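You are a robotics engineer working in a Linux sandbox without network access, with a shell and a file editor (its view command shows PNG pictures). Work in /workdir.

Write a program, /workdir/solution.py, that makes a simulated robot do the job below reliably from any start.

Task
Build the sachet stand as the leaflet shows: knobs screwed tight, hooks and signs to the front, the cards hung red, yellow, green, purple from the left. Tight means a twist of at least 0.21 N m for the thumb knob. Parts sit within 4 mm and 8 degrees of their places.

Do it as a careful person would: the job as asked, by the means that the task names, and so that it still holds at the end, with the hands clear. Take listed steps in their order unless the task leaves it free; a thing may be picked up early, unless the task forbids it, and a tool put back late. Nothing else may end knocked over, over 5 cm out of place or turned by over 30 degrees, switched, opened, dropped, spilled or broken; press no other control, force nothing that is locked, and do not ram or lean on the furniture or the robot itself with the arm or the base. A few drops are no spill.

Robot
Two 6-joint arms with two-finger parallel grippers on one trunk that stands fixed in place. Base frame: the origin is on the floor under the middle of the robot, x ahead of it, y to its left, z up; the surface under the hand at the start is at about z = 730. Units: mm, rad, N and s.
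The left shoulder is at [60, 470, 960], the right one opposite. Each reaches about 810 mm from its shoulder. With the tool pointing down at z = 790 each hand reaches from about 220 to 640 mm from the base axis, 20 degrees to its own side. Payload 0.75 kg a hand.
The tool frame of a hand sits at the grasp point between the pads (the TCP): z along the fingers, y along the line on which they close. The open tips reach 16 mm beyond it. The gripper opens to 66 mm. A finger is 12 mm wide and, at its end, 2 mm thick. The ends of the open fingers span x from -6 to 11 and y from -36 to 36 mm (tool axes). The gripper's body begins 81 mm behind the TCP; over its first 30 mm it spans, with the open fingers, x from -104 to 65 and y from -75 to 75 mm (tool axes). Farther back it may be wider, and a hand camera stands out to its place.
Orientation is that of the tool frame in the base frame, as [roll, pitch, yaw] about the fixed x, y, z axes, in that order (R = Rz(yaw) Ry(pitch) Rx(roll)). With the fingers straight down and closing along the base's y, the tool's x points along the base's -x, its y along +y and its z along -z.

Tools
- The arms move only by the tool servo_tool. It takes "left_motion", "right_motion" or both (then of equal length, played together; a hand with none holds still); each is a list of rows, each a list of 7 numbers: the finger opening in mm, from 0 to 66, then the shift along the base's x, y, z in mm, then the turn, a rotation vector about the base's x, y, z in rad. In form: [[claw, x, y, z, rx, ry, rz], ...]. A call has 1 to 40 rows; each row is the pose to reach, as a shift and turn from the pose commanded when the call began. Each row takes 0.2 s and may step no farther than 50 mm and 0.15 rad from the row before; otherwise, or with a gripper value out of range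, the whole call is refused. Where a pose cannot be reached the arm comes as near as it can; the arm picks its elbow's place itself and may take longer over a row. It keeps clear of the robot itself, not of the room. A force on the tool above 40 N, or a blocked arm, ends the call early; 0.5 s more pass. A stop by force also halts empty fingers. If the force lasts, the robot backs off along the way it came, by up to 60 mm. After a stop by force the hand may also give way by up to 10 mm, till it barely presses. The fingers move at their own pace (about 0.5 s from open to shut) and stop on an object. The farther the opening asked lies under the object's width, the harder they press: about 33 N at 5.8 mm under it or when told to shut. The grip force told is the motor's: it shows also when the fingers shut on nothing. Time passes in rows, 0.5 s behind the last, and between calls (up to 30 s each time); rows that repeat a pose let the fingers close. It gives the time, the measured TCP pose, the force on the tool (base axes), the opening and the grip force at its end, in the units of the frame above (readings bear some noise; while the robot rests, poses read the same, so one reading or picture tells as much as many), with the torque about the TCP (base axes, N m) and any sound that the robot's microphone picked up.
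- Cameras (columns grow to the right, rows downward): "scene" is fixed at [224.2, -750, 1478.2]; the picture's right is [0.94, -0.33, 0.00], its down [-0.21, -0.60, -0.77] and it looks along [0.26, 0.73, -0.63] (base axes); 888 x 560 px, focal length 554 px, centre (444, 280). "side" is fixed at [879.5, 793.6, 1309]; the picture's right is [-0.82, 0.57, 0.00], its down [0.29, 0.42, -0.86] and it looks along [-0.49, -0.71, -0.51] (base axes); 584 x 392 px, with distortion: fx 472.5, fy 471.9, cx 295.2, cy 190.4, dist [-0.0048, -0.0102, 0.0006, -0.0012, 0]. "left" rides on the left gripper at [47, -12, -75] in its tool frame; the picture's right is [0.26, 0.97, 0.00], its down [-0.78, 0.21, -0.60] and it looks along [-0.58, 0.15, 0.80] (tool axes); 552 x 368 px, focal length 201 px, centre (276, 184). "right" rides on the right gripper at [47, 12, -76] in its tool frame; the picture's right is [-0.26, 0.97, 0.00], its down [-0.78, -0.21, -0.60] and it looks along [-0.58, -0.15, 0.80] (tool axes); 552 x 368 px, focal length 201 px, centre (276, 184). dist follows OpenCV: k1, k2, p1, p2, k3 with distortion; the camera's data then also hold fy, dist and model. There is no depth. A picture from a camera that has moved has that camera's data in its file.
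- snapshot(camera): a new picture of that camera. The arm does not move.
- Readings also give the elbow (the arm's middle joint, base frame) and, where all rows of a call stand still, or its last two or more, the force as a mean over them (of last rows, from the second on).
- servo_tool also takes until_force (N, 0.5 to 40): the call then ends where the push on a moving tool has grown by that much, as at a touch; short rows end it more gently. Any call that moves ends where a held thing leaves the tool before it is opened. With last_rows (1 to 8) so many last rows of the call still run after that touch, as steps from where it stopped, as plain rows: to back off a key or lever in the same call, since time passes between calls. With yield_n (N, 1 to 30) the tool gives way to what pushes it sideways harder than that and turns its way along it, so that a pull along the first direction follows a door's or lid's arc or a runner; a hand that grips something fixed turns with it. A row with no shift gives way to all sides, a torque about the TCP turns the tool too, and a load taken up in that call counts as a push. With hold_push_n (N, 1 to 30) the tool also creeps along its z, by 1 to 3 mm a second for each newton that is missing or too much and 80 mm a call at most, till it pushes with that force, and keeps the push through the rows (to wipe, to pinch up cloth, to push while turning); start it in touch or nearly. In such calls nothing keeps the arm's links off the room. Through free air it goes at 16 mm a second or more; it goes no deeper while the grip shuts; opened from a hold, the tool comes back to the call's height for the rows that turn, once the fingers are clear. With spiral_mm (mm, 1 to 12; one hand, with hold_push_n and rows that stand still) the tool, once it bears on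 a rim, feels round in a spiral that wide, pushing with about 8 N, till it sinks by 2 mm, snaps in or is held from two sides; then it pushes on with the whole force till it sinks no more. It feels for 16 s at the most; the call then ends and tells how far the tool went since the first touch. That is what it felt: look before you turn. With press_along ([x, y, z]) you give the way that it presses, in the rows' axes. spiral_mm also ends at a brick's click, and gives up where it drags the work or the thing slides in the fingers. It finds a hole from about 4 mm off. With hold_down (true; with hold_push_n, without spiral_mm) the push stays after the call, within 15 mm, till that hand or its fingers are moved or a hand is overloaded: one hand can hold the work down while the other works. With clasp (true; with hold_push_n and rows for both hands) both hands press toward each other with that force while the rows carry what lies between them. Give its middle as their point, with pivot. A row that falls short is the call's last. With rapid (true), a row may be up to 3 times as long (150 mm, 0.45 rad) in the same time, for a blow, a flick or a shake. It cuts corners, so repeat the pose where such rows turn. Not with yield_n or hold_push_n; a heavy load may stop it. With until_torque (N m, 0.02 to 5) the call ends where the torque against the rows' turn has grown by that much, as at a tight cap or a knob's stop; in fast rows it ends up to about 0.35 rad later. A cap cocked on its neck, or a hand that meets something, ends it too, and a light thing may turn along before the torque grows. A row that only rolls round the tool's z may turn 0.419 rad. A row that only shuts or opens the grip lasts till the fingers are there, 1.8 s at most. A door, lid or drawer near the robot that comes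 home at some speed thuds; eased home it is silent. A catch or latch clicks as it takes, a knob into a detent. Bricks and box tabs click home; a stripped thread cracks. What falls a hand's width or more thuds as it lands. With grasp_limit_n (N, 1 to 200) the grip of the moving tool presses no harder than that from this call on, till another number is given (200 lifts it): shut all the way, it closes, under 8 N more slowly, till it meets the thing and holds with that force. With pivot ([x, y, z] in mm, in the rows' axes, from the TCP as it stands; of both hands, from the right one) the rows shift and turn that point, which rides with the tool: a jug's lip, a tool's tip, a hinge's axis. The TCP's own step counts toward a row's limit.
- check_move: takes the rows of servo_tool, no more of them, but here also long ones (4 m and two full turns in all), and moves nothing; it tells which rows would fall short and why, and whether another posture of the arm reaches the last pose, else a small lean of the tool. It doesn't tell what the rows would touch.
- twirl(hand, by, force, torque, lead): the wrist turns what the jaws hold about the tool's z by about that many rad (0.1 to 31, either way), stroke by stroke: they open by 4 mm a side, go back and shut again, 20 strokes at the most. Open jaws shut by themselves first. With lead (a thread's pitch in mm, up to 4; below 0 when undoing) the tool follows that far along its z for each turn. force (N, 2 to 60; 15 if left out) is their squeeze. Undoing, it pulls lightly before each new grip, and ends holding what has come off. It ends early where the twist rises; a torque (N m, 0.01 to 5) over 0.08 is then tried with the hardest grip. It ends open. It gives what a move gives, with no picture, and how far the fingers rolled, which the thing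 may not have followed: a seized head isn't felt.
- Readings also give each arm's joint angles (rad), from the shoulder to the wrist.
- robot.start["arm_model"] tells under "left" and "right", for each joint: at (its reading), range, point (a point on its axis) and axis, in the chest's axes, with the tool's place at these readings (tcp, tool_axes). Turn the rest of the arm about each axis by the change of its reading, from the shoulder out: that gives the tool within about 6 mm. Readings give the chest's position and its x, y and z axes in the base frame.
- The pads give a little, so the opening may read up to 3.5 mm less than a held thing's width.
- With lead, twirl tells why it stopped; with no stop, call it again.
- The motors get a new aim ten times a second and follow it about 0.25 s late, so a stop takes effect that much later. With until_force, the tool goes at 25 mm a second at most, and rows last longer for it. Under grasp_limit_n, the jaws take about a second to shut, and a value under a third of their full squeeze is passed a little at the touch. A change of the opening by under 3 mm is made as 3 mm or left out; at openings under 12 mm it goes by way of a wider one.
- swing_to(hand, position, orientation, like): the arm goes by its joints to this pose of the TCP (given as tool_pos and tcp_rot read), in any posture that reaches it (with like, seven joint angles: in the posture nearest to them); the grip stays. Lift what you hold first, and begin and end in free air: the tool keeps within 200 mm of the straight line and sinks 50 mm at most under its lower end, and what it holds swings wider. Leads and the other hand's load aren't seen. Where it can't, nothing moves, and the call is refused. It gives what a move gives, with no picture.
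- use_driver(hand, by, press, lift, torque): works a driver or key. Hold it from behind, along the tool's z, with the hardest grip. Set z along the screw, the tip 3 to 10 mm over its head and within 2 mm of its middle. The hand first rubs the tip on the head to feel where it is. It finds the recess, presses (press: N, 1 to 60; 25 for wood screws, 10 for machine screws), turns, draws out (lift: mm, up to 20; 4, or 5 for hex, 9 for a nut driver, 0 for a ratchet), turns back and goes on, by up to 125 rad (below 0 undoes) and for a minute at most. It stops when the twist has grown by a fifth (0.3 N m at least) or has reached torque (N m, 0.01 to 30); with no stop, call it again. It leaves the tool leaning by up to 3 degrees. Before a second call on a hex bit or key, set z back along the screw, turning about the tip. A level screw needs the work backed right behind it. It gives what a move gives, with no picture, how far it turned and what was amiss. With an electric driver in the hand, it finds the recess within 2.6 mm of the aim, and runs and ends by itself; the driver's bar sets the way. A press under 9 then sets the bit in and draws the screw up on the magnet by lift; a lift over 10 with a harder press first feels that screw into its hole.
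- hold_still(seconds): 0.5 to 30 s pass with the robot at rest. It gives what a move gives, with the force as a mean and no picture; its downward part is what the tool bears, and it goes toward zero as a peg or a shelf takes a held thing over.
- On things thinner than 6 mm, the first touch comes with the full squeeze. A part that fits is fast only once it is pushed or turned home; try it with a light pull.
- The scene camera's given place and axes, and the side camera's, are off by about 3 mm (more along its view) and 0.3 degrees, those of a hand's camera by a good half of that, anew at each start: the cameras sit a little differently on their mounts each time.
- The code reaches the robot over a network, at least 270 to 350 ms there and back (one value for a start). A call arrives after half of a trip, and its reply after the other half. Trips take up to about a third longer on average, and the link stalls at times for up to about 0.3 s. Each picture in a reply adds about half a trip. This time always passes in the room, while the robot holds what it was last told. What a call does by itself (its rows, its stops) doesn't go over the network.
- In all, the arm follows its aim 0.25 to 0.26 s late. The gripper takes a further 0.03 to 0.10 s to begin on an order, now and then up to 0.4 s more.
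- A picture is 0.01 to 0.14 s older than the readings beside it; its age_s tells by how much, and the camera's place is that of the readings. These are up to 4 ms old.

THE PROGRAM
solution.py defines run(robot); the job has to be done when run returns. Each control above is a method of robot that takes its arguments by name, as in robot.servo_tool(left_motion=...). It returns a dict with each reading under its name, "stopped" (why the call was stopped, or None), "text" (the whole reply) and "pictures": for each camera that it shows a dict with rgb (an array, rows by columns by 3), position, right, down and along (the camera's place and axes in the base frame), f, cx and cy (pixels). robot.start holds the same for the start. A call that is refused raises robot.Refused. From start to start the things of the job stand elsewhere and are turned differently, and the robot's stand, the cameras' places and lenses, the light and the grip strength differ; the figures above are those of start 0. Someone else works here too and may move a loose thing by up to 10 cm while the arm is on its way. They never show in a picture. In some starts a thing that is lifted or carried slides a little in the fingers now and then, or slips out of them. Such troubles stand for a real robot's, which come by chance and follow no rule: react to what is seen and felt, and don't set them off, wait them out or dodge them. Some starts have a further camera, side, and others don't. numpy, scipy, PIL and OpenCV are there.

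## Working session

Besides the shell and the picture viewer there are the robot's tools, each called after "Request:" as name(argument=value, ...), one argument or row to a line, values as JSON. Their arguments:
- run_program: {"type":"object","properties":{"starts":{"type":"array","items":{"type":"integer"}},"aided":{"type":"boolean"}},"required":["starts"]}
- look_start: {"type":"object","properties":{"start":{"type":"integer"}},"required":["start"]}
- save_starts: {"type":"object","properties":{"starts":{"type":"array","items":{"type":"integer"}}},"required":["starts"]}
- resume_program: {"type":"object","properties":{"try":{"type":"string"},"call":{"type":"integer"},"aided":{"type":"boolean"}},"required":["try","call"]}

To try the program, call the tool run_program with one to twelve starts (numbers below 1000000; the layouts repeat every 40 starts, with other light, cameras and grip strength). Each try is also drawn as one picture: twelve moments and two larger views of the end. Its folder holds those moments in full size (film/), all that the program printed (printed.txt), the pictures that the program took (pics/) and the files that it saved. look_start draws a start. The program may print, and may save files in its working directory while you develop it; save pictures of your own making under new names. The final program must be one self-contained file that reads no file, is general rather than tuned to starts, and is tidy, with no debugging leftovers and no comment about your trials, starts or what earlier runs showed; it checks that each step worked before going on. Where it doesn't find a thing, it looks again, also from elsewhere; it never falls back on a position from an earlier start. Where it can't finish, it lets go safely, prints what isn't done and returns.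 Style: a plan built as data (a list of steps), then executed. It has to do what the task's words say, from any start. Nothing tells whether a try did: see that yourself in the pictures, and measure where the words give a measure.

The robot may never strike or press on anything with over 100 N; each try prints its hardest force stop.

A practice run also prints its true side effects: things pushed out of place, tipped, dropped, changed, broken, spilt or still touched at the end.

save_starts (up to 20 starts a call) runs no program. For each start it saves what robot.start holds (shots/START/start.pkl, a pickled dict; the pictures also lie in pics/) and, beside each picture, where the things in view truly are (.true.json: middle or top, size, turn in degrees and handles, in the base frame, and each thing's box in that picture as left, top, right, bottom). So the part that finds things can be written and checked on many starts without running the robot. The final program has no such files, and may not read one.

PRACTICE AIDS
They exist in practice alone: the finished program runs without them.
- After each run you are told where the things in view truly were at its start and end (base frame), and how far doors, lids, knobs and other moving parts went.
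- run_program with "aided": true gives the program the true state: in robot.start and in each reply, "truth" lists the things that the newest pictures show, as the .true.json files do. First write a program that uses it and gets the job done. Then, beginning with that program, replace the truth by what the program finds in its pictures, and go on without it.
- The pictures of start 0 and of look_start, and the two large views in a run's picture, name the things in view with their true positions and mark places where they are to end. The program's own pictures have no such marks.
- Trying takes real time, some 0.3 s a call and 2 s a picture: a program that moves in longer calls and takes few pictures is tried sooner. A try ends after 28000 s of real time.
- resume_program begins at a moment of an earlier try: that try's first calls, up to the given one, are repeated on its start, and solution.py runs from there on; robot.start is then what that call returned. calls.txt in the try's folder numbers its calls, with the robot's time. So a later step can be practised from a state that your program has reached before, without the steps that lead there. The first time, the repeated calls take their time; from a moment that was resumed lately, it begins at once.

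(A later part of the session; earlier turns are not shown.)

```bash
cd /workdir && cat src/a_maths.py src/b_kinematics.py src/c_shape.py src/d_parts.py
```

```text
"""Builds the sachet stand with both arms, guided by the hand cameras."""
from dataclasses import dataclass, field
from itertools import takewhile

import cv2
import numpy as np
from scipy.spatial.transform import Rotation

rad, deg, norm = np.radians, np.degrees, np.linalg.norm
X, Y, Z = np.eye(3)
HANDS = ("left", "right")
OTHER = {"left": "right", "right": "left"}
TABLE = 730.0


# ---------------------------------------------------------------- rigid motions

def pose(p=(0, 0, 0), R=None):
    T = np.eye(4)
    T[:3, 3] = p
    if R is not None:
        T[:3, :3] = R
    return T


def skew(w):
    return np.array([[0, -w[2], w[1]], [w[2], 0, -w[0]], [-w[1], w[0], 0.0]])


def turn(w):
    angle = norm(w)
    if angle < 1e-12:
        return np.eye(3)
    K = skew(np.asarray(w) / angle)
    return np.eye(3) + np.sin(angle) * K + (1 - np.cos(angle)) * K @ K


def Rx(a):
    c, s = np.cos(a), np.sin(a)
    return np.array([[1, 0, 0], [0, c, -s], [0, s, c]])


def Ry(a):
    c, s = np.cos(a), np.sin(a)
    return np.array([[c, 0, s], [0, 1, 0], [-s, 0, c]])


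def Rz(a):
    c, s = np.cos(a), np.sin(a)
    return np.array([[c, -s, 0], [s, c, 0], [0, 0, 1]])


def rotvec(R):
    return Rotation.from_matrix(R).as_rotvec()


def inv(T):
    return pose(-T[:3, :3].T @ T[:3, 3], T[:3, :3].T)


def apply(T, points):
    return np.asarray(points, float) @ T[:3, :3].T + T[:3, 3]


def adjoint(T):
    A = np.zeros((6, 6))
    A[:3, :3] = A[3:, 3:] = T[:3, :3]
    A[:3, 3:] = skew(T[:3, 3]) @ T[:3, :3]
    return A


def unit(v):
    return np.asarray(v, float) / (norm(v, axis=-1, keepdims=True) + 1e-12)


def wrap(a):
    return (a + np.pi) % (2 * np.pi) - np.pi


def yaw_of(T):
    return np.arctan2(T[1, 0], T[0, 0])


def flat(x, y, z, yaw):
    return pose((x, y, z), Rz(yaw))


def shifted(T, d):
    return pose(T[:3, 3] + d, T[:3, :3])


def difference(A, B):
    """The shift and the turn, in base axes, that take pose A to pose B."""
    return B[:3, 3] - A[:3, 3], rotvec(B[:3, :3] @ A[:3, :3].T)


def angle_between(a, b):
    return deg(np.arccos(np.clip(unit(a) @ unit(b), -1, 1)))


# ---------------------------------------------------------------- the arms' build

SIDE = {"left": -1, "right": 1}
LOWEST = np.array([-3.054, -1.815, 0.25, -3.054, 0.15, -3.054])
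HIGHEST = np.array([3.054, 1.222, 3.107, 3.054, 2.199, 3.054])
UPPER_ARM, FOREARM, HAND = np.array([59.55, 0, 300]), 300.0, 199.7
DOWN = np.diag([-1.0, 1, -1])


def shoulder(hand):
    return np.array([60, -470.0 * SIDE[hand], 960])


def links(hand, q):
    """The poses of the upper arm, the forearm and the tool, then a point on each joint's axis and that axis."""
    s, base = SIDE[hand], shoulder(hand)
    waist = Rz(s * q[0])
    upper = waist @ Ry(q[1])
    elbow = base + upper @ UPPER_ARM
    fore = upper @ Ry(q[2])
    wrist = elbow + FOREARM * fore[:, 2]
    rolled = fore @ Rz(s * q[3])
    bent = rolled @ Ry(q[4])
    tool = pose(wrist + HAND * bent[:, 2], bent @ Rz(s * q[5]))
    axes = np.array([s * Z, waist[:, 1], waist[:, 1], s * fore[:, 2], rolled[:, 1], s * bent[:, 2]])
    return pose(base, upper), pose(elbow, fore), tool, np.array([base, base, elbow, wrist, wrist, wrist]), axes


def forward(hand, q):
    return links(hand, q)[2]


def jacobian(hand, q, point):
    """How each joint shifts a point (base frame) that rides on the tool, and how it turns the tool."""
    pivots, axes = links(hand, q)[3:]
    return np.vstack([np.cross(axes, point - pivots).T, axes.T])


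def inverse(hand, T):
    """The joint angles for a tool pose, elbow up; the arm is left straight where the pose lies too far."""
    s, w = SIDE[hand], T[:3, 3] - HAND * T[:3, 2] - shoulder(hand)
    upper, kink = norm(UPPER_ARM), np.arctan2(UPPER_ARM[0], UPPER_ARM[2])
    cosine = (w @ w - upper ** 2 - FOREARM ** 2) / (2 * upper * FOREARM)
    fold = np.arccos(max(cosine, -1)) if cosine < 1 else 1 - cosine
    q1, q3 = np.arctan2(w[1], w[0]), fold + kink
    q2 = np.arctan2(np.hypot(w[0], w[1]), w[2]) - np.arctan2(FOREARM * np.sin(fold), upper + FOREARM * np.cos(fold)) - kink
    M = (Rz(q1) @ Ry(q2 + q3)).T @ T[:3, :3]
    return np.array([s * q1, q2, q3, s * np.arctan2(M[1, 2], M[0, 2]), np.arccos(np.clip(M[2, 2], -1, 1)),
                     s * np.arctan2(M[2, 1], -M[2, 0])])


def joint_room(q):
    """How far the nearest joint is from its limit."""
    return min((q - LOWEST).min(), (HIGHEST - q).min())


def gravity_load(hand, q):
    """The arm's own weight on each joint, as a share of the most that it can be."""
    _, _, tool, pivots, axes = links(hand, q)
    middles = np.array([(pivots[1] + pivots[2]) / 2, (pivots[2] + pivots[3]) / 2, (pivots[3] + tool[:3, 3]) / 2])
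    borne = np.array([[0, 0, 0], [1, 1, 1], [0, 1, 1], [0, 0, 1], [0, 0, 1], [0, 0, 0]])
    levers = borne @ middles - borne.sum(1)[:, None] * pivots
    return (levers[:, 0] * axes[:, 1] - levers[:, 1] * axes[:, 0]) / [1, 1300, 550, 100, 100, 1]


def leaning(point, toward=0.0, tilt=0.0, roll=0.0):
    """A tool pose whose fingers lean from straight down toward an azimuth, rolled about their own axis."""
    return pose(point, Rz(toward) @ Ry(-tilt) @ DOWN @ Rz(roll))


# ---------------------------------------------------------------- shapes

MATERIALS = ("any", "blue", "wood", "dark", "white", "red", "yellow", "green", "purple", "orange")


def boxes_from(extents):
    """Boxes from their ranges along x, y and z. A box is five rows: its middle, its three axes and its half sizes."""
    extents = np.asarray(extents, float)
    axes = np.tile(np.eye(3), (len(extents), 1, 1))
    return np.concatenate([extents.mean(2)[:, None], axes, np.abs(np.diff(extents)).transpose(0, 2, 1) / 2], 1)


def placed(T, boxes):
    return np.concatenate([apply(T, boxes[:, :1]), boxes[:, 1:4] @ T[:3, :3].T, boxes[:, 4:]], 1)


def corners(boxes):
    signs = np.array([[x, y, z] for x in (-1, 1) for y in (-1, 1) for z in (-1, 1)])
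    return boxes[:, :1] + (signs * boxes[:, 4:]) @ boxes[:, 1:4]


def separation(ours, theirs, enough=40.0):
    """For each of our boxes, about how far it is from the nearest of theirs; below zero where they overlap."""
    spans = [(np.abs(b[:, 1:4]) * b[:, 4, :, None]).sum(1) for b in (ours, theirs)]
    apart = (np.abs(ours[:, None, 0] - theirs[None, :, 0]) - spans[0][:, None] - spans[1][None]).max(2)
    i, j = np.nonzero(apart < enough)
    a, b = ours[i], theirs[j]
    crossed = np.cross(a[:, 1:4, None], b[:, None, 1:4]).reshape(-1, 9, 3)
    lengths = norm(crossed, axis=2, keepdims=True)
    axes = np.concatenate([a[:, 1:4], b[:, 1:4], crossed / np.maximum(lengths, 1e-6)], 1).transpose(0, 2, 1)
    gaps = np.abs((a[:, :1] - b[:, :1]) @ axes) - a[:, 4:] @ np.abs(a[:, 1:4] @ axes) - b[:, 4:] @ np.abs(b[:, 1:4] @ axes)
    gaps[:, 0, 6:][lengths[..., 0] < 1e-3] = -np.inf
    out = np.full(len(ours), enough)
    np.minimum.at(out, i, gaps[:, 0].max(1))
    return out


class Shape:
    """A rigid thing: convex solids, which hide what lies behind them, and edges to look for."""

    def __init__(self):
        self.solids, self.boxes, self.parts = [], np.zeros((0, 5, 3)), []
        self.cache = None

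    def edge(self, a, b, face1, face2, material, radius=0.0, weight=1.0):
        """The faces are given as vectors from the edge across them; a radius makes it a rod's outline."""
        a, b = np.asarray(a, float), np.asarray(b, float)
        length = norm(b - a)
        trim = min(0.7, length / 8) if length > 4 else 0.0
        count = max(1, round(length - 2 * trim))
        along = trim + (np.arange(count) + 0.5) / count * (length - 2 * trim)
        points = a + np.outer(along / length, b - a)
        rest = np.r_[(b - a) / length, face1, face2, MATERIALS.index(material), radius, weight, len(self.parts)]
        self.parts.append(np.hstack([points, np.tile(rest, (count, 1))]))
        return self

    def prism(self, outline, low, high, material, T=np.eye(4), weight=1.0, skip=""):
        """A convex, anticlockwise outline drawn out along z; skip names edges to leave out: b(ottom), t(op), s(ide)."""
        outline = np.asarray(outline, float)
        count, middle, R = len(outline), outline.mean(0), T[:3, :3]
        rise = R[:, 2] * (high - low)
        bottom = apply(T, np.c_[outline, np.full(count, low)])
        normals, offsets = [R[:, 2], -R[:, 2]], [R[:, 2] @ (bottom[0] + rise), -R[:, 2] @ bottom[0]]
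        for i in range(count):
            a, b = bottom[i], bottom[(i + 1) % count]
            out = unit(np.cross(b - a, R[:, 2]))
            normals.append(out)
            offsets.append(out @ a)
            across = 2 * out * (out @ (apply(T, np.r_[middle, low]) - a))
            if material and "b" not in skip:
                self.edge(a, b, rise, across, material, weight=weight)
            if material and "t" not in skip:
                self.edge(a + rise, b + rise, -rise, across, material, weight=weight)
            if material and "s" not in skip:
                self.edge(a, a + rise, b - a, bottom[i - 1] - a, material, weight=weight)
        self.solids.append((np.array(normals), np.array(offsets)))
        extent = np.c_[np.c_[outline.min(0), outline.max(0)].T, [low, high]].T
        self.boxes = np.concatenate([self.boxes, placed(T, boxes_from([extent]))])
        return self

    def box(self, middle, size, material, **options):
        (x, y, z), (w, d, h) = middle, np.asarray(size) / 2
        return self.prism(rectangle(x, y, 2 * w, 2 * d), z - h, z + h, material, **options)

    def loop(self, outline, z, material, T=np.eye(4), inside=True, weight=1.0):
        """The rim of a hole or of a printed patch; the material lies inside it or around it."""
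        points = apply(T, np.c_[outline, np.full(len(outline), z)])
        for a, b in zip(points, np.roll(points, -1, 0)):
            across = unit(np.cross(T[:3, 2], b - a))
            across = across * (across @ (points.mean(0) - a)) * (2 if inside else -2)
            self.edge(a, b, across, across, material, weight=weight)
        return self

    def rod(self, a, b, radius, material="any", weight=1.0, solid=True):
        for side in (radius, -radius):
            self.edge(a, b, np.zeros(3), np.zeros(3), material, side, weight)
        if solid:
            axis = unit(np.subtract(b, a))
            side = unit(np.cross(axis, X if abs(axis[0]) < 0.9 else Y))
            T = pose(a, np.c_[side, np.cross(axis, side), axis])
            self.prism(ring(0, 0, radius, 6), 0, norm(np.subtract(b, a)), None, T)
        return self

    @property
    def samples(self):
        if self.cache is None:
            self.cache = np.vstack(self.parts)
        return self.cache


def rectangle(x, y, width, depth):
    return np.array([[-1, -1], [1, -1], [1, 1], [-1, 1]]) * [width / 2, depth / 2] + [x, y]


def ring(x, y, radius, count=16, phase=0.0):
    a = phase + np.arange(count) * 2 * np.pi / count
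    return np.c_[x + radius * np.cos(a), y + radius * np.sin(a)]


def hidden(eye, points, solids, skin=0.25):
    """Which points the solids hide from the eye; all in one frame."""
    out = np.zeros(len(points), bool)
    rays = points - eye
    for normals, offsets in solids:
        gap = offsets - skin - normals @ eye
        rate = rays @ normals.T
        t = gap / np.where(np.abs(rate) < 1e-9, 1e-9, rate)
        enter = np.where(rate < 0, t, 0).max(1)
        leave = np.where(rate >= 0, t, 1).min(1)
        out |= enter < leave
    return out


# ---------------------------------------------------------------- the things of the job; each one's front faces its own -y

UPRIGHT = pose(R=Rx(np.pi / 2))
SOCKETS = [(-135, 30), (135, 30)]
PLATE_TOP, SOCKET_TOP, HOLDER_TOP, HOLDER_Y = 6.0, 50.0, 18.5, -47.0
POST_LENGTH, STUD_TOP, BAR_THICKNESS = 200.0, 226.0, 14.0
HOOK_HOLES, HOOK_Y, SLOT_Y = (-93, -31, 31, 93), -7.0, 10.0
WIRE = np.array([[0, -7, 10], [0, -54, 10.3], [0, -68.5, 15.5]])
CARD_HOLE = np.array([[-8, 122], [8, 122], [8, 132.3], [0, 140.6], [-8, 132.3]])
COLOURS = ("red", "yellow", "green", "purple")


def foot_shape():
    shape = Shape().box((0, 0, PLATE_TOP / 2), (304, 124, PLATE_TOP), "blue")
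    for x, y in SOCKETS:
        shape.prism(rectangle(x, y, 31, 31), PLATE_TOP, SOCKET_TOP, "blue", skip="b", weight=0.5)
        shape.loop(rectangle(x, y, 21, 21), SOCKET_TOP, "any", inside=False, weight=0.5)
    shape.prism(rectangle(0, HOLDER_Y, 89, 18), PLATE_TOP, HOLDER_TOP, "dark")
    return shape.loop(rectangle(0, HOLDER_Y, 71, 5), HOLDER_TOP, "dark", weight=0.4)


def bar_shape():
    shape = Shape().box((0, 0, BAR_THICKNESS / 2), (298, 34, BAR_THICKNESS), "any")
    for x, _ in SOCKETS:
        shape.loop(ring(x, 0, 4.6), BAR_THICKNESS, "white", inside=False)
    for x in HOOK_HOLES:
        shape.loop(rectangle(x, HOOK_Y, 8.3, 8.3), BAR_THICKNESS, "white", inside=False)
    shape.loop(rectangle(0, SLOT_Y, 150.8, 4.6), BAR_THICKNESS, "white", inside=False)
    return shape.loop(rectangle(0, 7, 220, 6), 17, "red", UPRIGHT)


def post_shape():
    shape = Shape().box((0, 0, POST_LENGTH / 2), (20, 20, POST_LENGTH), "any")
    return shape.rod((0, 0, POST_LENGTH), (0, 0, STUD_TOP), 4).loop(ring(0, 0, 3.8, 10), STUD_TOP, "any")


def hook_shape():
    shape = Shape().box((0, 0, 9), (14, 14, 18), "dark").box((0, 0, -6), (7, 7, 12), "any", weight=0.5)
    shape.rod(WIRE[0], WIRE[1], 2).rod(WIRE[1], WIRE[2], 2)
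    return shape.edge(WIRE[2] - 1.5 * X, WIRE[2] + 1.5 * X, 9 * Y, 9 * Y, "any")


def knob_shape():
    shape = Shape().prism(ring(0, 0, 15, 8, np.pi / 8), 4.5, 16, "dark").prism(ring(0, 0, 8, 8), 0, 4.5, None)
    return shape.loop(ring(0, 0, 7), 16, "red")


def card_shape(colour):
    shape = Shape().box((0, 0, 75), (42, 1.5, 150), colour)
    return shape.loop(CARD_HOLE, 0, colour, UPRIGHT, inside=False)


def sign_shape(width, height):
    return Shape().box((0, 0, height / 2), (width, 4, height), "any")


def tray_shape(middle, racks):
    shape = Shape().box((*middle, 4), (260, 300, 8), "wood")
    for x, y, width, depth, top in racks:
        shape.prism(rectangle(x, y, width, depth), 8, top, "wood", skip="b", weight=0.35)
    return shape


SHAPES = {
    "foot": foot_shape(), "bar": bar_shape(), "plate": sign_shape(70, 52), "header": sign_shape(150, 62),
    "left tray": tray_shape((15, -110), [(0, 0, 108.5, 38, 43), (44, -155, 174, 26, 22)]),
    "right tray": tray_shape((0, 20), [(0, 125, 253, 27, 38), (0, 0, 169, 22, 22), (0, -90, 88.5, 22, 22)]),
    **{f"post {i}": post_shape() for i in (1, 2)}, **{f"knob {i}": knob_shape() for i in (1, 2)},
    **{f"hook {i}": hook_shape() for i in (1, 2, 3, 4)}, **{f"{c} card": card_shape(c) for c in COLOURS}}


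# ---------------------------------------------------------------- the room that an arm takes

FINGER = [((-3, 9), (0, 3), (2, 16)), ((-9, 12), (0, 8), (-16, 2)), ((-16, 17), (1, 15), (-36, -16)),
          ((-23, 31), (3, 24), (-62, -36)), ((-22, 22), (3, 25), (-80, -62))]
FINGER_OUTLINES = [
    [(-3, 0, 16), (10, 0, 16), (-3, 3, 16), (10, 3, 16), (-24, 4, -56), (-24, 22, -56), (19, 4, -40), (20, 20, -40),
     (21, 24, -62), (21, 4, -62)],
    [(x, y, z) for x, z in [(18, -40), (27, -46), (31, -52), (31.5, -57), (28, -61), (20, -62)] for y in (4, 23)],
    [(x, y, z) for x in (-22, 21.5) for y in (4, 25) for z in (-58, -78)]]
FINGER_EDGES = [((9.7, 2.2, 12.8), (17.7, 16.6, -24.9), (-8, -2, -2)), ((8, -0.4, 15), (-1, -0.6, 14.4), (0, 2, -10)),
                ((-2, -0.1, 9.4), (-18.9, 4.3, -39.6), (8, 3, 0))]
GRIPPER_BODY = boxes_from([((-22, 22), (-75, 75), (-102, -80)), ((20, 66), (-25, 25), (-102, -73)),
                           ((-105, -20), (-24, 24), (-138, -98)), ((-45, 38), (-32, 32), (-225, -102))])
UPPER_ARM_BOXES = boxes_from([((-30, 30), (-40, 40), (0, 300)), ((-30, 90), (-40, 40), (270, 335))])
FOREARM_BOXES = boxes_from([((-30, 30), (-35, 35), (0, 300))])
TRUNK_FRONT = 178.0
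TRUNK = boxes_from([((-260, TRUNK_FRONT), (-610, 610), (780, 834)), ((-240, -170), (-35, 35), (834, 1700))])


def gripper_boxes(gap):
    fingers = [(x, [s * (gap / 2 + v) for v in y], z) for s in (-1, 1) for x, y, z in FINGER]
    return np.concatenate([boxes_from(fingers), GRIPPER_BODY])


def fingers_shape(gap):
    shape = Shape()
    for mirror in ([1, -1, 1], [1, 1, 1]):
        for a, b, face in np.array(FINGER_EDGES):
            shape.edge((a + gap / 2 * Y) * mirror, (b + gap / 2 * Y) * mirror, face * mirror, face * mirror, "dark")
    return shape
```

```bash
cd /workdir && cat src/e_picture.py src/f_estimate.py
```

```text
# ---------------------------------------------------------------- pictures

DIRECTIONS = 12


def ramp(x, low, high):
    return np.clip((x - low) / (high - low), 0, 1)


def grey_level(rgb):
    """The colour that the neutral, well lit parts of a picture have."""
    pixels = cv2.blur(rgb, (5, 5))[::3, ::3].reshape(-1, 3).astype(float) + 1
    bright = pixels.mean(1)
    pixels = pixels[(bright > np.percentile(bright, 55)) & (bright < np.percentile(bright, 96))]
    cast = np.zeros(2)
    for limit in (0.22, 0.12, 0.08):
        tint = np.log(pixels[:, [0, 2]] / pixels[:, [1]])
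        near = norm(tint - cast, axis=1) < limit
        if near.sum() > 50:
            cast = np.median(tint[near], 0)
    return np.exp([cast[0], 0, cast[1]]) * np.percentile(pixels[:, 1], 70)


class Picture:
    """One picture, with its colours told apart and its edges at hand."""

    def __init__(self, name, data, grey):
        self.name, self.f = name, data["f"]
        self.centre = np.array([data["cx"], data["cy"]]) - 0.5
        rgb = np.ascontiguousarray(data["rgb"][..., :3])
        if "dist" in data:
            given = np.array([[data["f"], 0, self.centre[0]], [0, data.get("fy", self.f), self.centre[1]], [0, 0, 1]])
            plain = np.array([[self.f, 0, self.centre[0]], [0, self.f, self.centre[1]], [0, 0, 1]])
            rgb = cv2.undistort(rgb, given, np.array(data["dist"], float), None, plain)
        self.rgb = rgb
        self.size = np.array(rgb.shape[1::-1])
        self.colour = (rgb / grey).astype(np.float32)
        self.tone = cv2.GaussianBlur((self.colour + 0.12) ** 0.6, (0, 0), 0.6)
        self.blocked = np.zeros(rgb.shape[:2], np.uint8)
        self.maps, self.distances, self.edges = {}, {}, None
        grain = np.abs(self.tone[2:, 2:] - self.tone[:-2, 2:])[::3, ::3]
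        self.noise = max(float(np.percentile(norm(grain, axis=2), 45)), 0.006)

    def project(self, points):
        """Points in the camera's frame to pixels."""
        return points[..., :2] / np.maximum(points[..., 2:], 1.0) * self.f + self.centre

    def rays(self, pixels):
        pixels = np.asarray(pixels, float)
        return np.concatenate([(pixels - self.centre) / self.f, np.ones_like(pixels[..., :1])], -1)

    def material(self, name):
        """How much each pixel looks like that material, from 0 to 1."""
        if name not in self.maps:
            if "tints" not in self.maps:
                soft = np.log(cv2.GaussianBlur(self.colour, (0, 0), 0.9) + 0.05)
                light = cv2.GaussianBlur(self.colour.max(2), (0, 0), 0.7)
                self.maps["tints"] = soft[..., 0] - soft[..., 1], soft[..., 2] - soft[..., 1], light
            r, b, light = self.maps["tints"]
            self.maps[name] = {
                "any": lambda: np.ones_like(r),
                "blue": lambda: ramp(b - r, 0.2, 0.4) * ramp(-r, 0.03, 0.12) * ramp(b, 0.03, 0.12),
                "wood": lambda: ramp(r - b, 0.2, 0.36) * ramp(r, 0.02, 0.08) * ramp(-r, -0.5, -0.38)
                * ramp(-b, 0.05, 0.15) * ramp(b, -0.95, -0.7),
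                "dark": lambda: ramp(-light, -0.68, -0.48) * ramp(-np.abs(r - b), -0.55, -0.3),
                "white": lambda: ramp(light, 0.6, 0.95) * ramp(-np.abs(r - b), -0.3, -0.15),
                "red": lambda: ramp(r, 0.42, 0.62) * ramp(b, -0.5, -0.3) * ramp(-b, -0.45, -0.25),
                "yellow": lambda: ramp(-b, 0.65, 0.9) * ramp(-r, -0.45, -0.32) * ramp(r, -0.2, -0.08),
                "green": lambda: ramp(-r, 0.25, 0.45) * ramp(-b, 0.12, 0.3),
                "purple": lambda: ramp(r, 0.12, 0.28) * ramp(b, 0.25, 0.5),
                "orange": lambda: ramp(r, 0.3, 0.45) * ramp(-b, 0.45, 0.7),
            }[name]().astype(np.float32)
        return self.maps[name]

    def edge_distance(self, material, direction):
        """The distance to the nearest edge that has the material on the side of that direction."""
        if self.edges is None:
            soft = cv2.GaussianBlur(self.tone, (0, 0), 0.7)
            gx, gy = (cv2.Sobel(soft, cv2.CV_32F, *order, scale=1000 / 4) for order in ((1, 0), (0, 1)))
            level = 1000 * (0.022 + 1.1 * self.noise)
            rows, cols = np.nonzero(cv2.Canny(gx.astype(np.int16), gy.astype(np.int16), 0.6 * level, level, L2gradient=True))
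            gx, gy = gx[rows, cols], gy[rows, cols]
            self.edges = rows, cols, 0.5 * np.arctan2(2 * (gx * gy).sum(1), (gx * gx - gy * gy).sum(1))
        key = material, direction % (DIRECTIONS // 2) if material == "any" else direction
        if key not in self.distances:
            rows, cols, angles = self.edges
            a = direction * 2 * np.pi / DIRECTIONS
            keep = (np.abs(np.cos(angles - a)) > 0.9) & (self.blocked[rows, cols] == 0)
            pixels, step = np.c_[cols, rows][keep], np.array([np.cos(a), np.sin(a)])
            if material != "any" and len(pixels):
                near = self.material(material)
                pixels = pixels[np.maximum(sample(near, pixels + 1.5 * step), sample(near, pixels + 3 * step)) > 0.4]
            free = np.ones(self.blocked.shape, np.uint8)
            free[pixels[:, 1], pixels[:, 0]] = 0
            self.distances[key] = (np.minimum(cv2.distanceTransform(free, cv2.DIST_L2, 3), 63) * 4).astype(np.uint8)
        return self.distances[key]


def sample(image, pixels):
    """The image at these (column, row) places, interpolated."""
    pixels = np.asarray(pixels, np.float32)
    count = pixels[..., 0].size
    padded = np.zeros((-(-count // 1000) * 1000 or 1000, 2), np.float32)
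    padded[:count] = pixels.reshape(-1, 2)
    values = cv2.remap(image, padded.reshape(-1, 1000, 2), None, cv2.INTER_LINEAR, borderMode=cv2.BORDER_REPLICATE)
    return values.reshape(len(padded), -1)[:count].reshape(pixels.shape[:-1] + image.shape[2:])


# ---------------------------------------------------------------- the estimate of where everything is

def spread(shift, tilt, lift=None, spin=None):
    """Standard deviations of a pose (mm and degrees): along and about x and y, then along and about z."""
    lift, spin = shift if lift is None else lift, tilt if spin is None else spin
    return np.array([shift, shift, lift, rad(tilt), rad(tilt), rad(spin)])


@dataclass
class Frame:
    parent: str
    columns: slice
    base: np.ndarray
    shape: Shape = None
    shown: bool = True


@dataclass
class Sighting:
    """The edge samples of one thing that a picture can show."""
    name: str
    points: np.ndarray
    tangents: np.ndarray
    sides: np.ndarray
    outline: np.ndarray
    materials: np.ndarray
    weights: np.ndarray
    edges: np.ndarray


@dataclass
class Fit:
    """What a picture says: the correction, what remains unsure, and the share of each thing's edges that was found."""
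    step: np.ndarray = None
    shrink: np.ndarray = None
    surprise: float = 0.0
    support: dict = field(default_factory=dict)
    counts: dict = field(default_factory=dict)

    @property
    def share(self):
        return sum(self.support[n] * c for n, c in self.counts.items()) / max(1, sum(self.counts.values()))


class Estimate:
    """A tree of frames with one joint covariance, corrected by fitting the things' edges to pictures."""

    def __init__(self):
        self.frames, self.arms = {}, {}
        self.P = np.zeros((0, 0))
        self.random = np.random.default_rng(0)

    def grow(self, sigma):
        n = len(self.P)
        self.P = np.pad(self.P, (0, len(sigma)))
        self.P[n:, n:] = np.diag(np.square(sigma))
        return slice(n, n + len(sigma))

    def put(self, name, parent, base, sigma, shape=None):
        """Sets a frame down afresh, forgetting what was known about it."""
        if name not in self.frames:
            self.frames[name] = Frame(parent, self.grow(sigma), base.copy(), shape)
            return
        frame = self.frames[name]
        frame.parent, frame.base, frame.shape, frame.shown = parent, base.copy(), shape or frame.shape, True
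        self.P[frame.columns] = self.P[:, frame.columns] = 0
        self.loosen(name, sigma)

    def loosen(self, name, sigma, about=np.eye(4)):
        """Adds doubt about a frame, given in the axes of another pose in that frame."""
        c, A = self.frames[name].columns, adjoint(about)
        self.P[c, c] += A @ np.diag(np.square(sigma)) @ A.T

    def pose(self, name, step=None):
        if name is None:
            return np.eye(4)
        if name in self.arms:
            return self.arms[name].true_pose(step)
        frame = self.frames[name]
        T = self.pose(frame.parent, step) @ frame.base
        return T if step is None else T @ pose(step[frame.columns][:3], turn(step[frame.columns][3:]))

    def relative(self, name, to):
        return inv(self.pose(to)) @ self.pose(name)

    def twists(self, name):
        """How each unknown moves a frame, as twists in the base frame."""
        S = np.zeros((6, len(self.P)))
        while name is not None:
            if name in self.arms:
                S[:, self.arms[name].columns] = self.arms[name].twists()
                break
            S[:, self.frames[name].columns] = adjoint(self.pose(name))
            name = self.frames[name].parent
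        return S

    def doubt(self, name, to, at=(0, 0, 0)):
        """The covariance of a frame's point and turn against another frame, in base axes."""
        A = adjoint(pose(-apply(self.pose(name), at))) @ (self.twists(name) - self.twists(to))
        return A @ self.P @ A.T

    def attach(self, name, parent):
        """From now on the frame rides on another parent."""
        frame = self.frames[name]
        A = np.eye(len(self.P))
        A[frame.columns] = adjoint(inv(self.pose(name))) @ (self.twists(name) - self.twists(parent))
        frame.base, frame.parent = self.relative(name, parent), parent
        self.P = A @ self.P @ A.T

    def accept(self, fit):
        for frame in self.frames.values():
            frame.base = frame.base @ pose(fit.step[frame.columns][:3], turn(fit.step[frame.columns][3:]))
        for arm in self.arms.values():
            arm.errors += fit.step[arm.columns]
        self.P = self.P - fit.shrink
        self.P = (self.P + self.P.T) / 2

    def observe(self, A, misfit, sigma):
        """Takes in a direct measurement: A times the unknowns equals the misfit."""
        gain = self.P @ A.T @ np.linalg.inv(A @ self.P @ A.T + np.diag(np.square(sigma)))
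        self.accept(Fit(gain @ misfit, gain @ A @ self.P))

    def sighting(self, picture, name, step=None, spacing=3.0):
        eye = self.pose(picture.name, step)
        T = inv(eye) @ self.pose(name, step)
        S = self.frames[name].shape.samples
        points, tangents = apply(T, S[:, :3]), S[:, 3:6] @ T[:3, :3].T
        bulge = unit(np.cross(tangents, points)) * S[:, 13:14]
        points = points + bulge
        pixels = picture.project(points)
        along = picture.project(points + tangents) - pixels
        normals = unit(along[:, ::-1] * [1, -1])
        widths = [((picture.project(points + 0.02 * (S[:, k:k + 3] @ T[:3, :3].T - 2 * bulge)) - pixels) * normals).sum(1) * 50
                  for k in (6, 9)]
        narrow, wide = np.sort(np.abs(widths), 0)
        outline = (widths[0] * widths[1] > 0) | (narrow < 0.3)
        keep = np.diff(np.floor(np.cumsum(np.minimum(norm(along, axis=1) / spacing, 1))), prepend=0) > 0
        keep &= (points[:, 2] > 12) & np.all((pixels > 4) & (pixels < picture.size - 5), 1)
        keep &= np.where(outline, wide > 1.0, narrow > 3.0)
        index = np.flatnonzero(keep)
        cells = np.round(pixels[index]).astype(int)
        index = index[picture.blocked[cells[:, 1], cells[:, 0]] == 0]
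        for other, frame in self.frames.items():
            if frame.shape and frame.shown and frame.shape.solids and len(index):
                back = inv(self.pose(other, step)) @ eye
                index = index[~hidden(back[:3, 3], apply(back, points[index]), frame.shape.solids)]
        return Sighting(name, apply(inv(T), points[index]), S[index, 3:6], np.sign(widths[0] + widths[1])[index],
                        outline[index], S[index, 12].astype(int), S[index, 14], S[index, 15].astype(int))

    def project(self, picture, sightings, step, moves):
        """Pixels, inward normals, depths and the pixels' derivatives for all samples."""
        eye, out = inv(self.pose(picture.name, step)), []
        for s in sightings:
            T = eye @ self.pose(s.name, step)
            p = apply(T, s.points)
            pixels = picture.project(p)
            normals = unit((picture.project(p + s.tangents @ T[:3, :3].T) - pixels)[:, ::-1] * [1, -1]) * s.sides[:, None]
            move = moves[s.name]
            dp = move[:3] + np.cross(move[3:].T, p[:, None, :]).transpose(0, 2, 1)
            depth = np.maximum(p[:, 2], 5)[:, None, None]
            out.append((pixels, normals, depth.ravel(), picture.f / depth * (dp[:, :2] - p[:, :2, None] / depth * dp[:, 2:])))
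        return [np.concatenate(column) for column in zip(*out)]

    def fit(self, picture, names, effort=1.0):
        """Searches the picture, as widely as the doubt asks, for the things' edges. Changes nothing."""
        sightings = [s for s in (self.sighting(picture, n) for n in names) if len(s.points)]
        if sum(len(s.points) for s in sightings) < 8:
            return Fit(np.zeros(len(self.P)), 0 * self.P, 0.0, dict.fromkeys(names, 0.0), dict.fromkeys(names, 0))
        own, back = self.twists(picture.name), adjoint(inv(self.pose(picture.name)))
        A = {n: back @ (self.twists(n) - own) for n in names}
        stack = np.vstack([a * np.repeat([1, 100], 3)[:, None] for a in A.values()])
        values, vectors = np.linalg.eigh(stack @ self.P @ stack.T)
        gain = self.P @ stack.T @ (vectors[:, values > 1e-4] / np.sqrt(values[values > 1e-4]))
        moves = {n: a @ gain for n, a in A.items()}
        guesses = self.search(picture, sightings, gain, moves, effort)
        fits = [self.refine(picture, names, gain, moves, z) for z in guesses]
        return max(fits, key=lambda f: f.share - 0.002 * f.surprise ** 2)

    def search(self, picture, sightings, gain, moves, effort):
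        """A coarse search by distance to like edges; gives the best few distinct guesses."""
        size = gain.shape[1]
        pixels, normals, _, J = self.project(picture, sightings, None, moves)
        materials = np.concatenate([s.materials for s in sightings])
        weights = np.concatenate([s.weights * np.where(s.outline, 1, 0.4) for s in sightings])
        some = self.random.permutation(len(pixels))[:260]
        pixels, normals, J, materials, weights = (a[some] for a in (pixels, normals, J, materials, weights))
        across = np.einsum("ni,nik->nk", normals, J)
        values, axes = np.linalg.eigh(across.T @ across / len(some))
        reach = np.sqrt(np.maximum(values, 0))
        if size == 0 or reach.max() < 0.8:
            return [np.zeros(size)]
        axes, reach = axes[:, reach > 0.25], reach[reach > 0.25]
        bins = np.round(np.arctan2(normals[:, 1], normals[:, 0]) * DIRECTIONS / (2 * np.pi)).astype(int) % DIRECTIONS
        keys, layer = np.unique(np.c_[materials, bins], axis=0, return_inverse=True)
        layers = np.stack([picture.edge_distance(MATERIALS[m], b) for m, b in keys])
        layers = np.pad(np.where(picture.blocked > 0, 254, np.minimum(layers, 250)), ((0, 0), (1, 1), (1, 1)), constant_values=254)
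        (width, height), layer = picture.size + 2, layer.ravel()
        slopes = (J @ axes).astype(np.float32)

        def score(zs, scale):
            z = zs.astype(np.float32)
            u = np.clip(pixels[:, 0] + 1.5 + z @ slopes[:, 0].T, 0, width - 1).astype(np.int32)
            v = np.clip(pixels[:, 1] + 1.5 + z @ slopes[:, 1].T, 0, height - 1).astype(np.int32)
            table = np.exp(-0.5 * (np.arange(256) / 4 / scale) ** 2).astype(np.float32)
            table[254] = 0.25
            return table[layers.ravel()[(layer * height + v) * width + u]] @ weights / weights.sum() - 0.004 * (zs ** 2).sum(1)

        def leaders(zs, scores, apart, most):
            chosen, order = [], np.argsort(-scores)[:400]
            while len(order) and len(chosen) < most:
                chosen.append(order[0])
                order = order[norm((zs[order] - zs[order[0]]) * reach, axis=1) > apart]
            return zs[chosen], scores[chosen]

        scale = float(np.clip(norm(reach) / 3.5, 1.5, 9))
        count = int(effort * np.clip(150 * np.prod(np.maximum(1.6 * reach / scale, 1)), 300, 5000))
        zs = np.vstack([np.zeros(len(reach)), 1.35 * self.random.standard_normal((count, len(reach)))])
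        zs, scores = leaders(zs, score(zs, scale), scale, 24)
        while True:
            for shrink in (0.9, 0.5):
                jumps = self.random.standard_normal((len(zs), 36, len(reach))) * np.minimum(shrink * scale / reach, 0.7)
                jumps[:, 0] = 0
                tries = zs[:, None] + jumps
                scores = score(tries.reshape(-1, len(reach)), scale).reshape(len(zs), -1)
                zs, scores = tries[np.arange(len(zs)), scores.argmax(1)], scores.max(1)
            if scale <= 1.5:
                break
            zs, scores = leaders(zs, scores, 0.7 * scale, max(8, len(zs) * 2 // 3))
            scale = max(1.5, scale * 0.62)
        zs, scores = leaders(zs, scores, 2.0, 3)
        return [axes @ z for z, s in zip(zs, scores) if s > scores[0] - 0.08]

    @staticmethod
    def match(picture, pixels, normals, materials, scale):
        """For each sample, the offset along its normal to the likeliest edge, and how clear that edge is."""
        span = int(2 * min(2.5 * scale, 8)) + 3
        offsets = np.arange(-span - 2, span + 3) / 2
        line = pixels[:, None] + offsets[:, None] * normals[:, None]
        sideways = (normals[:, ::-1] * [1, -1])[:, None]
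        tones = sum(sample(picture.tone, line + k * sideways) for k in (-2.2, -0.75, 0.75, 2.2)) / 4
        strength = norm(tones[:, 3:-1] - tones[:, 1:-3], axis=2) + norm(tones[:, 4:] - tones[:, :-4], axis=2) / 2
        offsets, line = offsets[2:-2], line[:, 2:-2]
        likeness = np.ones_like(strength)
        for m in set(materials) - {0}:
            rows = materials == m
            near = picture.material(MATERIALS[m])
            likeness[rows] = np.maximum(*(sample(near, line[rows] + k * normals[rows, None]) for k in (1.5, 3.0)))
        before, peak, after = strength[:, :-2], strength[:, 1:-1], strength[:, 2:]
        clear = ramp(peak, 0.008 + 0.55 * picture.noise, 0.03 + 1.6 * picture.noise) * (0.3 + 0.7 * likeness[:, 1:-1])
        clear *= (peak >= before) & (peak > after)
        merit = clear * np.sqrt(peak) * np.exp(-0.5 * (offsets[1:-1] / (1.3 * scale)) ** 2)
        best = np.arange(len(pixels)), merit.argmax(1)
        curve = np.minimum(before[best] - 2 * peak[best] + after[best], -1e-9)
        return offsets[1:-1][best[1]] + np.clip(0.25 * (before[best] - after[best]) / curve, -0.25, 0.25), clear[best]

    def refine(self, picture, names, gain, moves, z):
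        """Gauss-Newton on the edges found near the guess."""
        size = len(z)
        sightings = [self.sighting(picture, n, gain @ z) for n in names]
        counts = {s.name: len(s.points) for s in sightings}
        if sum(counts.values()) < 8:
            return Fit(0 * gain @ z, 0 * self.P, 0.0, dict.fromkeys(names, 0.0), counts)
        materials, trust = (np.concatenate([getattr(s, k) for s in sightings]) for k in ("materials", "weights"))
        owner = np.repeat(np.arange(len(names)), list(counts.values()))
        edge = np.unique(owner * 1000 + np.concatenate([s.edges for s in sightings]), return_inverse=True)[1]
        for scale in (2.5, 1.8, 1.3, 1.0, 0.9):
            pixels, normals, depth, J = self.project(picture, sightings, gain @ z, moves)
            offsets, clear = self.match(picture, pixels, normals, materials, scale)
            J = np.einsum("ni,nik->nk", normals, J)
            bias = 0.3 ** 2 + (0.22 * picture.f / depth) ** 2
            width = np.sqrt((0.8 * scale) ** 2 + bias)
            change = np.zeros(size)
            for _ in range(3):
                rest = offsets - J @ change
                good = clear / (1 + (rest / width) ** 2) ** 2
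                w = trust * good / (0.5 ** 2 + 0.5 * bias * np.bincount(edge, good)[edge])
                H = np.eye(size) + (J * w[:, None]).T @ J
                change = np.linalg.solve(H, J.T @ (w * offsets) - z)
            z = z + change
        found = (np.abs(offsets - J @ change) < 1.2 * width) * np.minimum(1.5 * clear, 1)
        support = {n: float(found[owner == i] @ trust[owner == i] / max(trust[owner == i].sum(), 1e-9)) for i, n in enumerate(names)}
        return Fit(gain @ z, gain @ (np.eye(size) - np.linalg.inv(H)) @ gain.T, float(norm(z)), support, counts)
```

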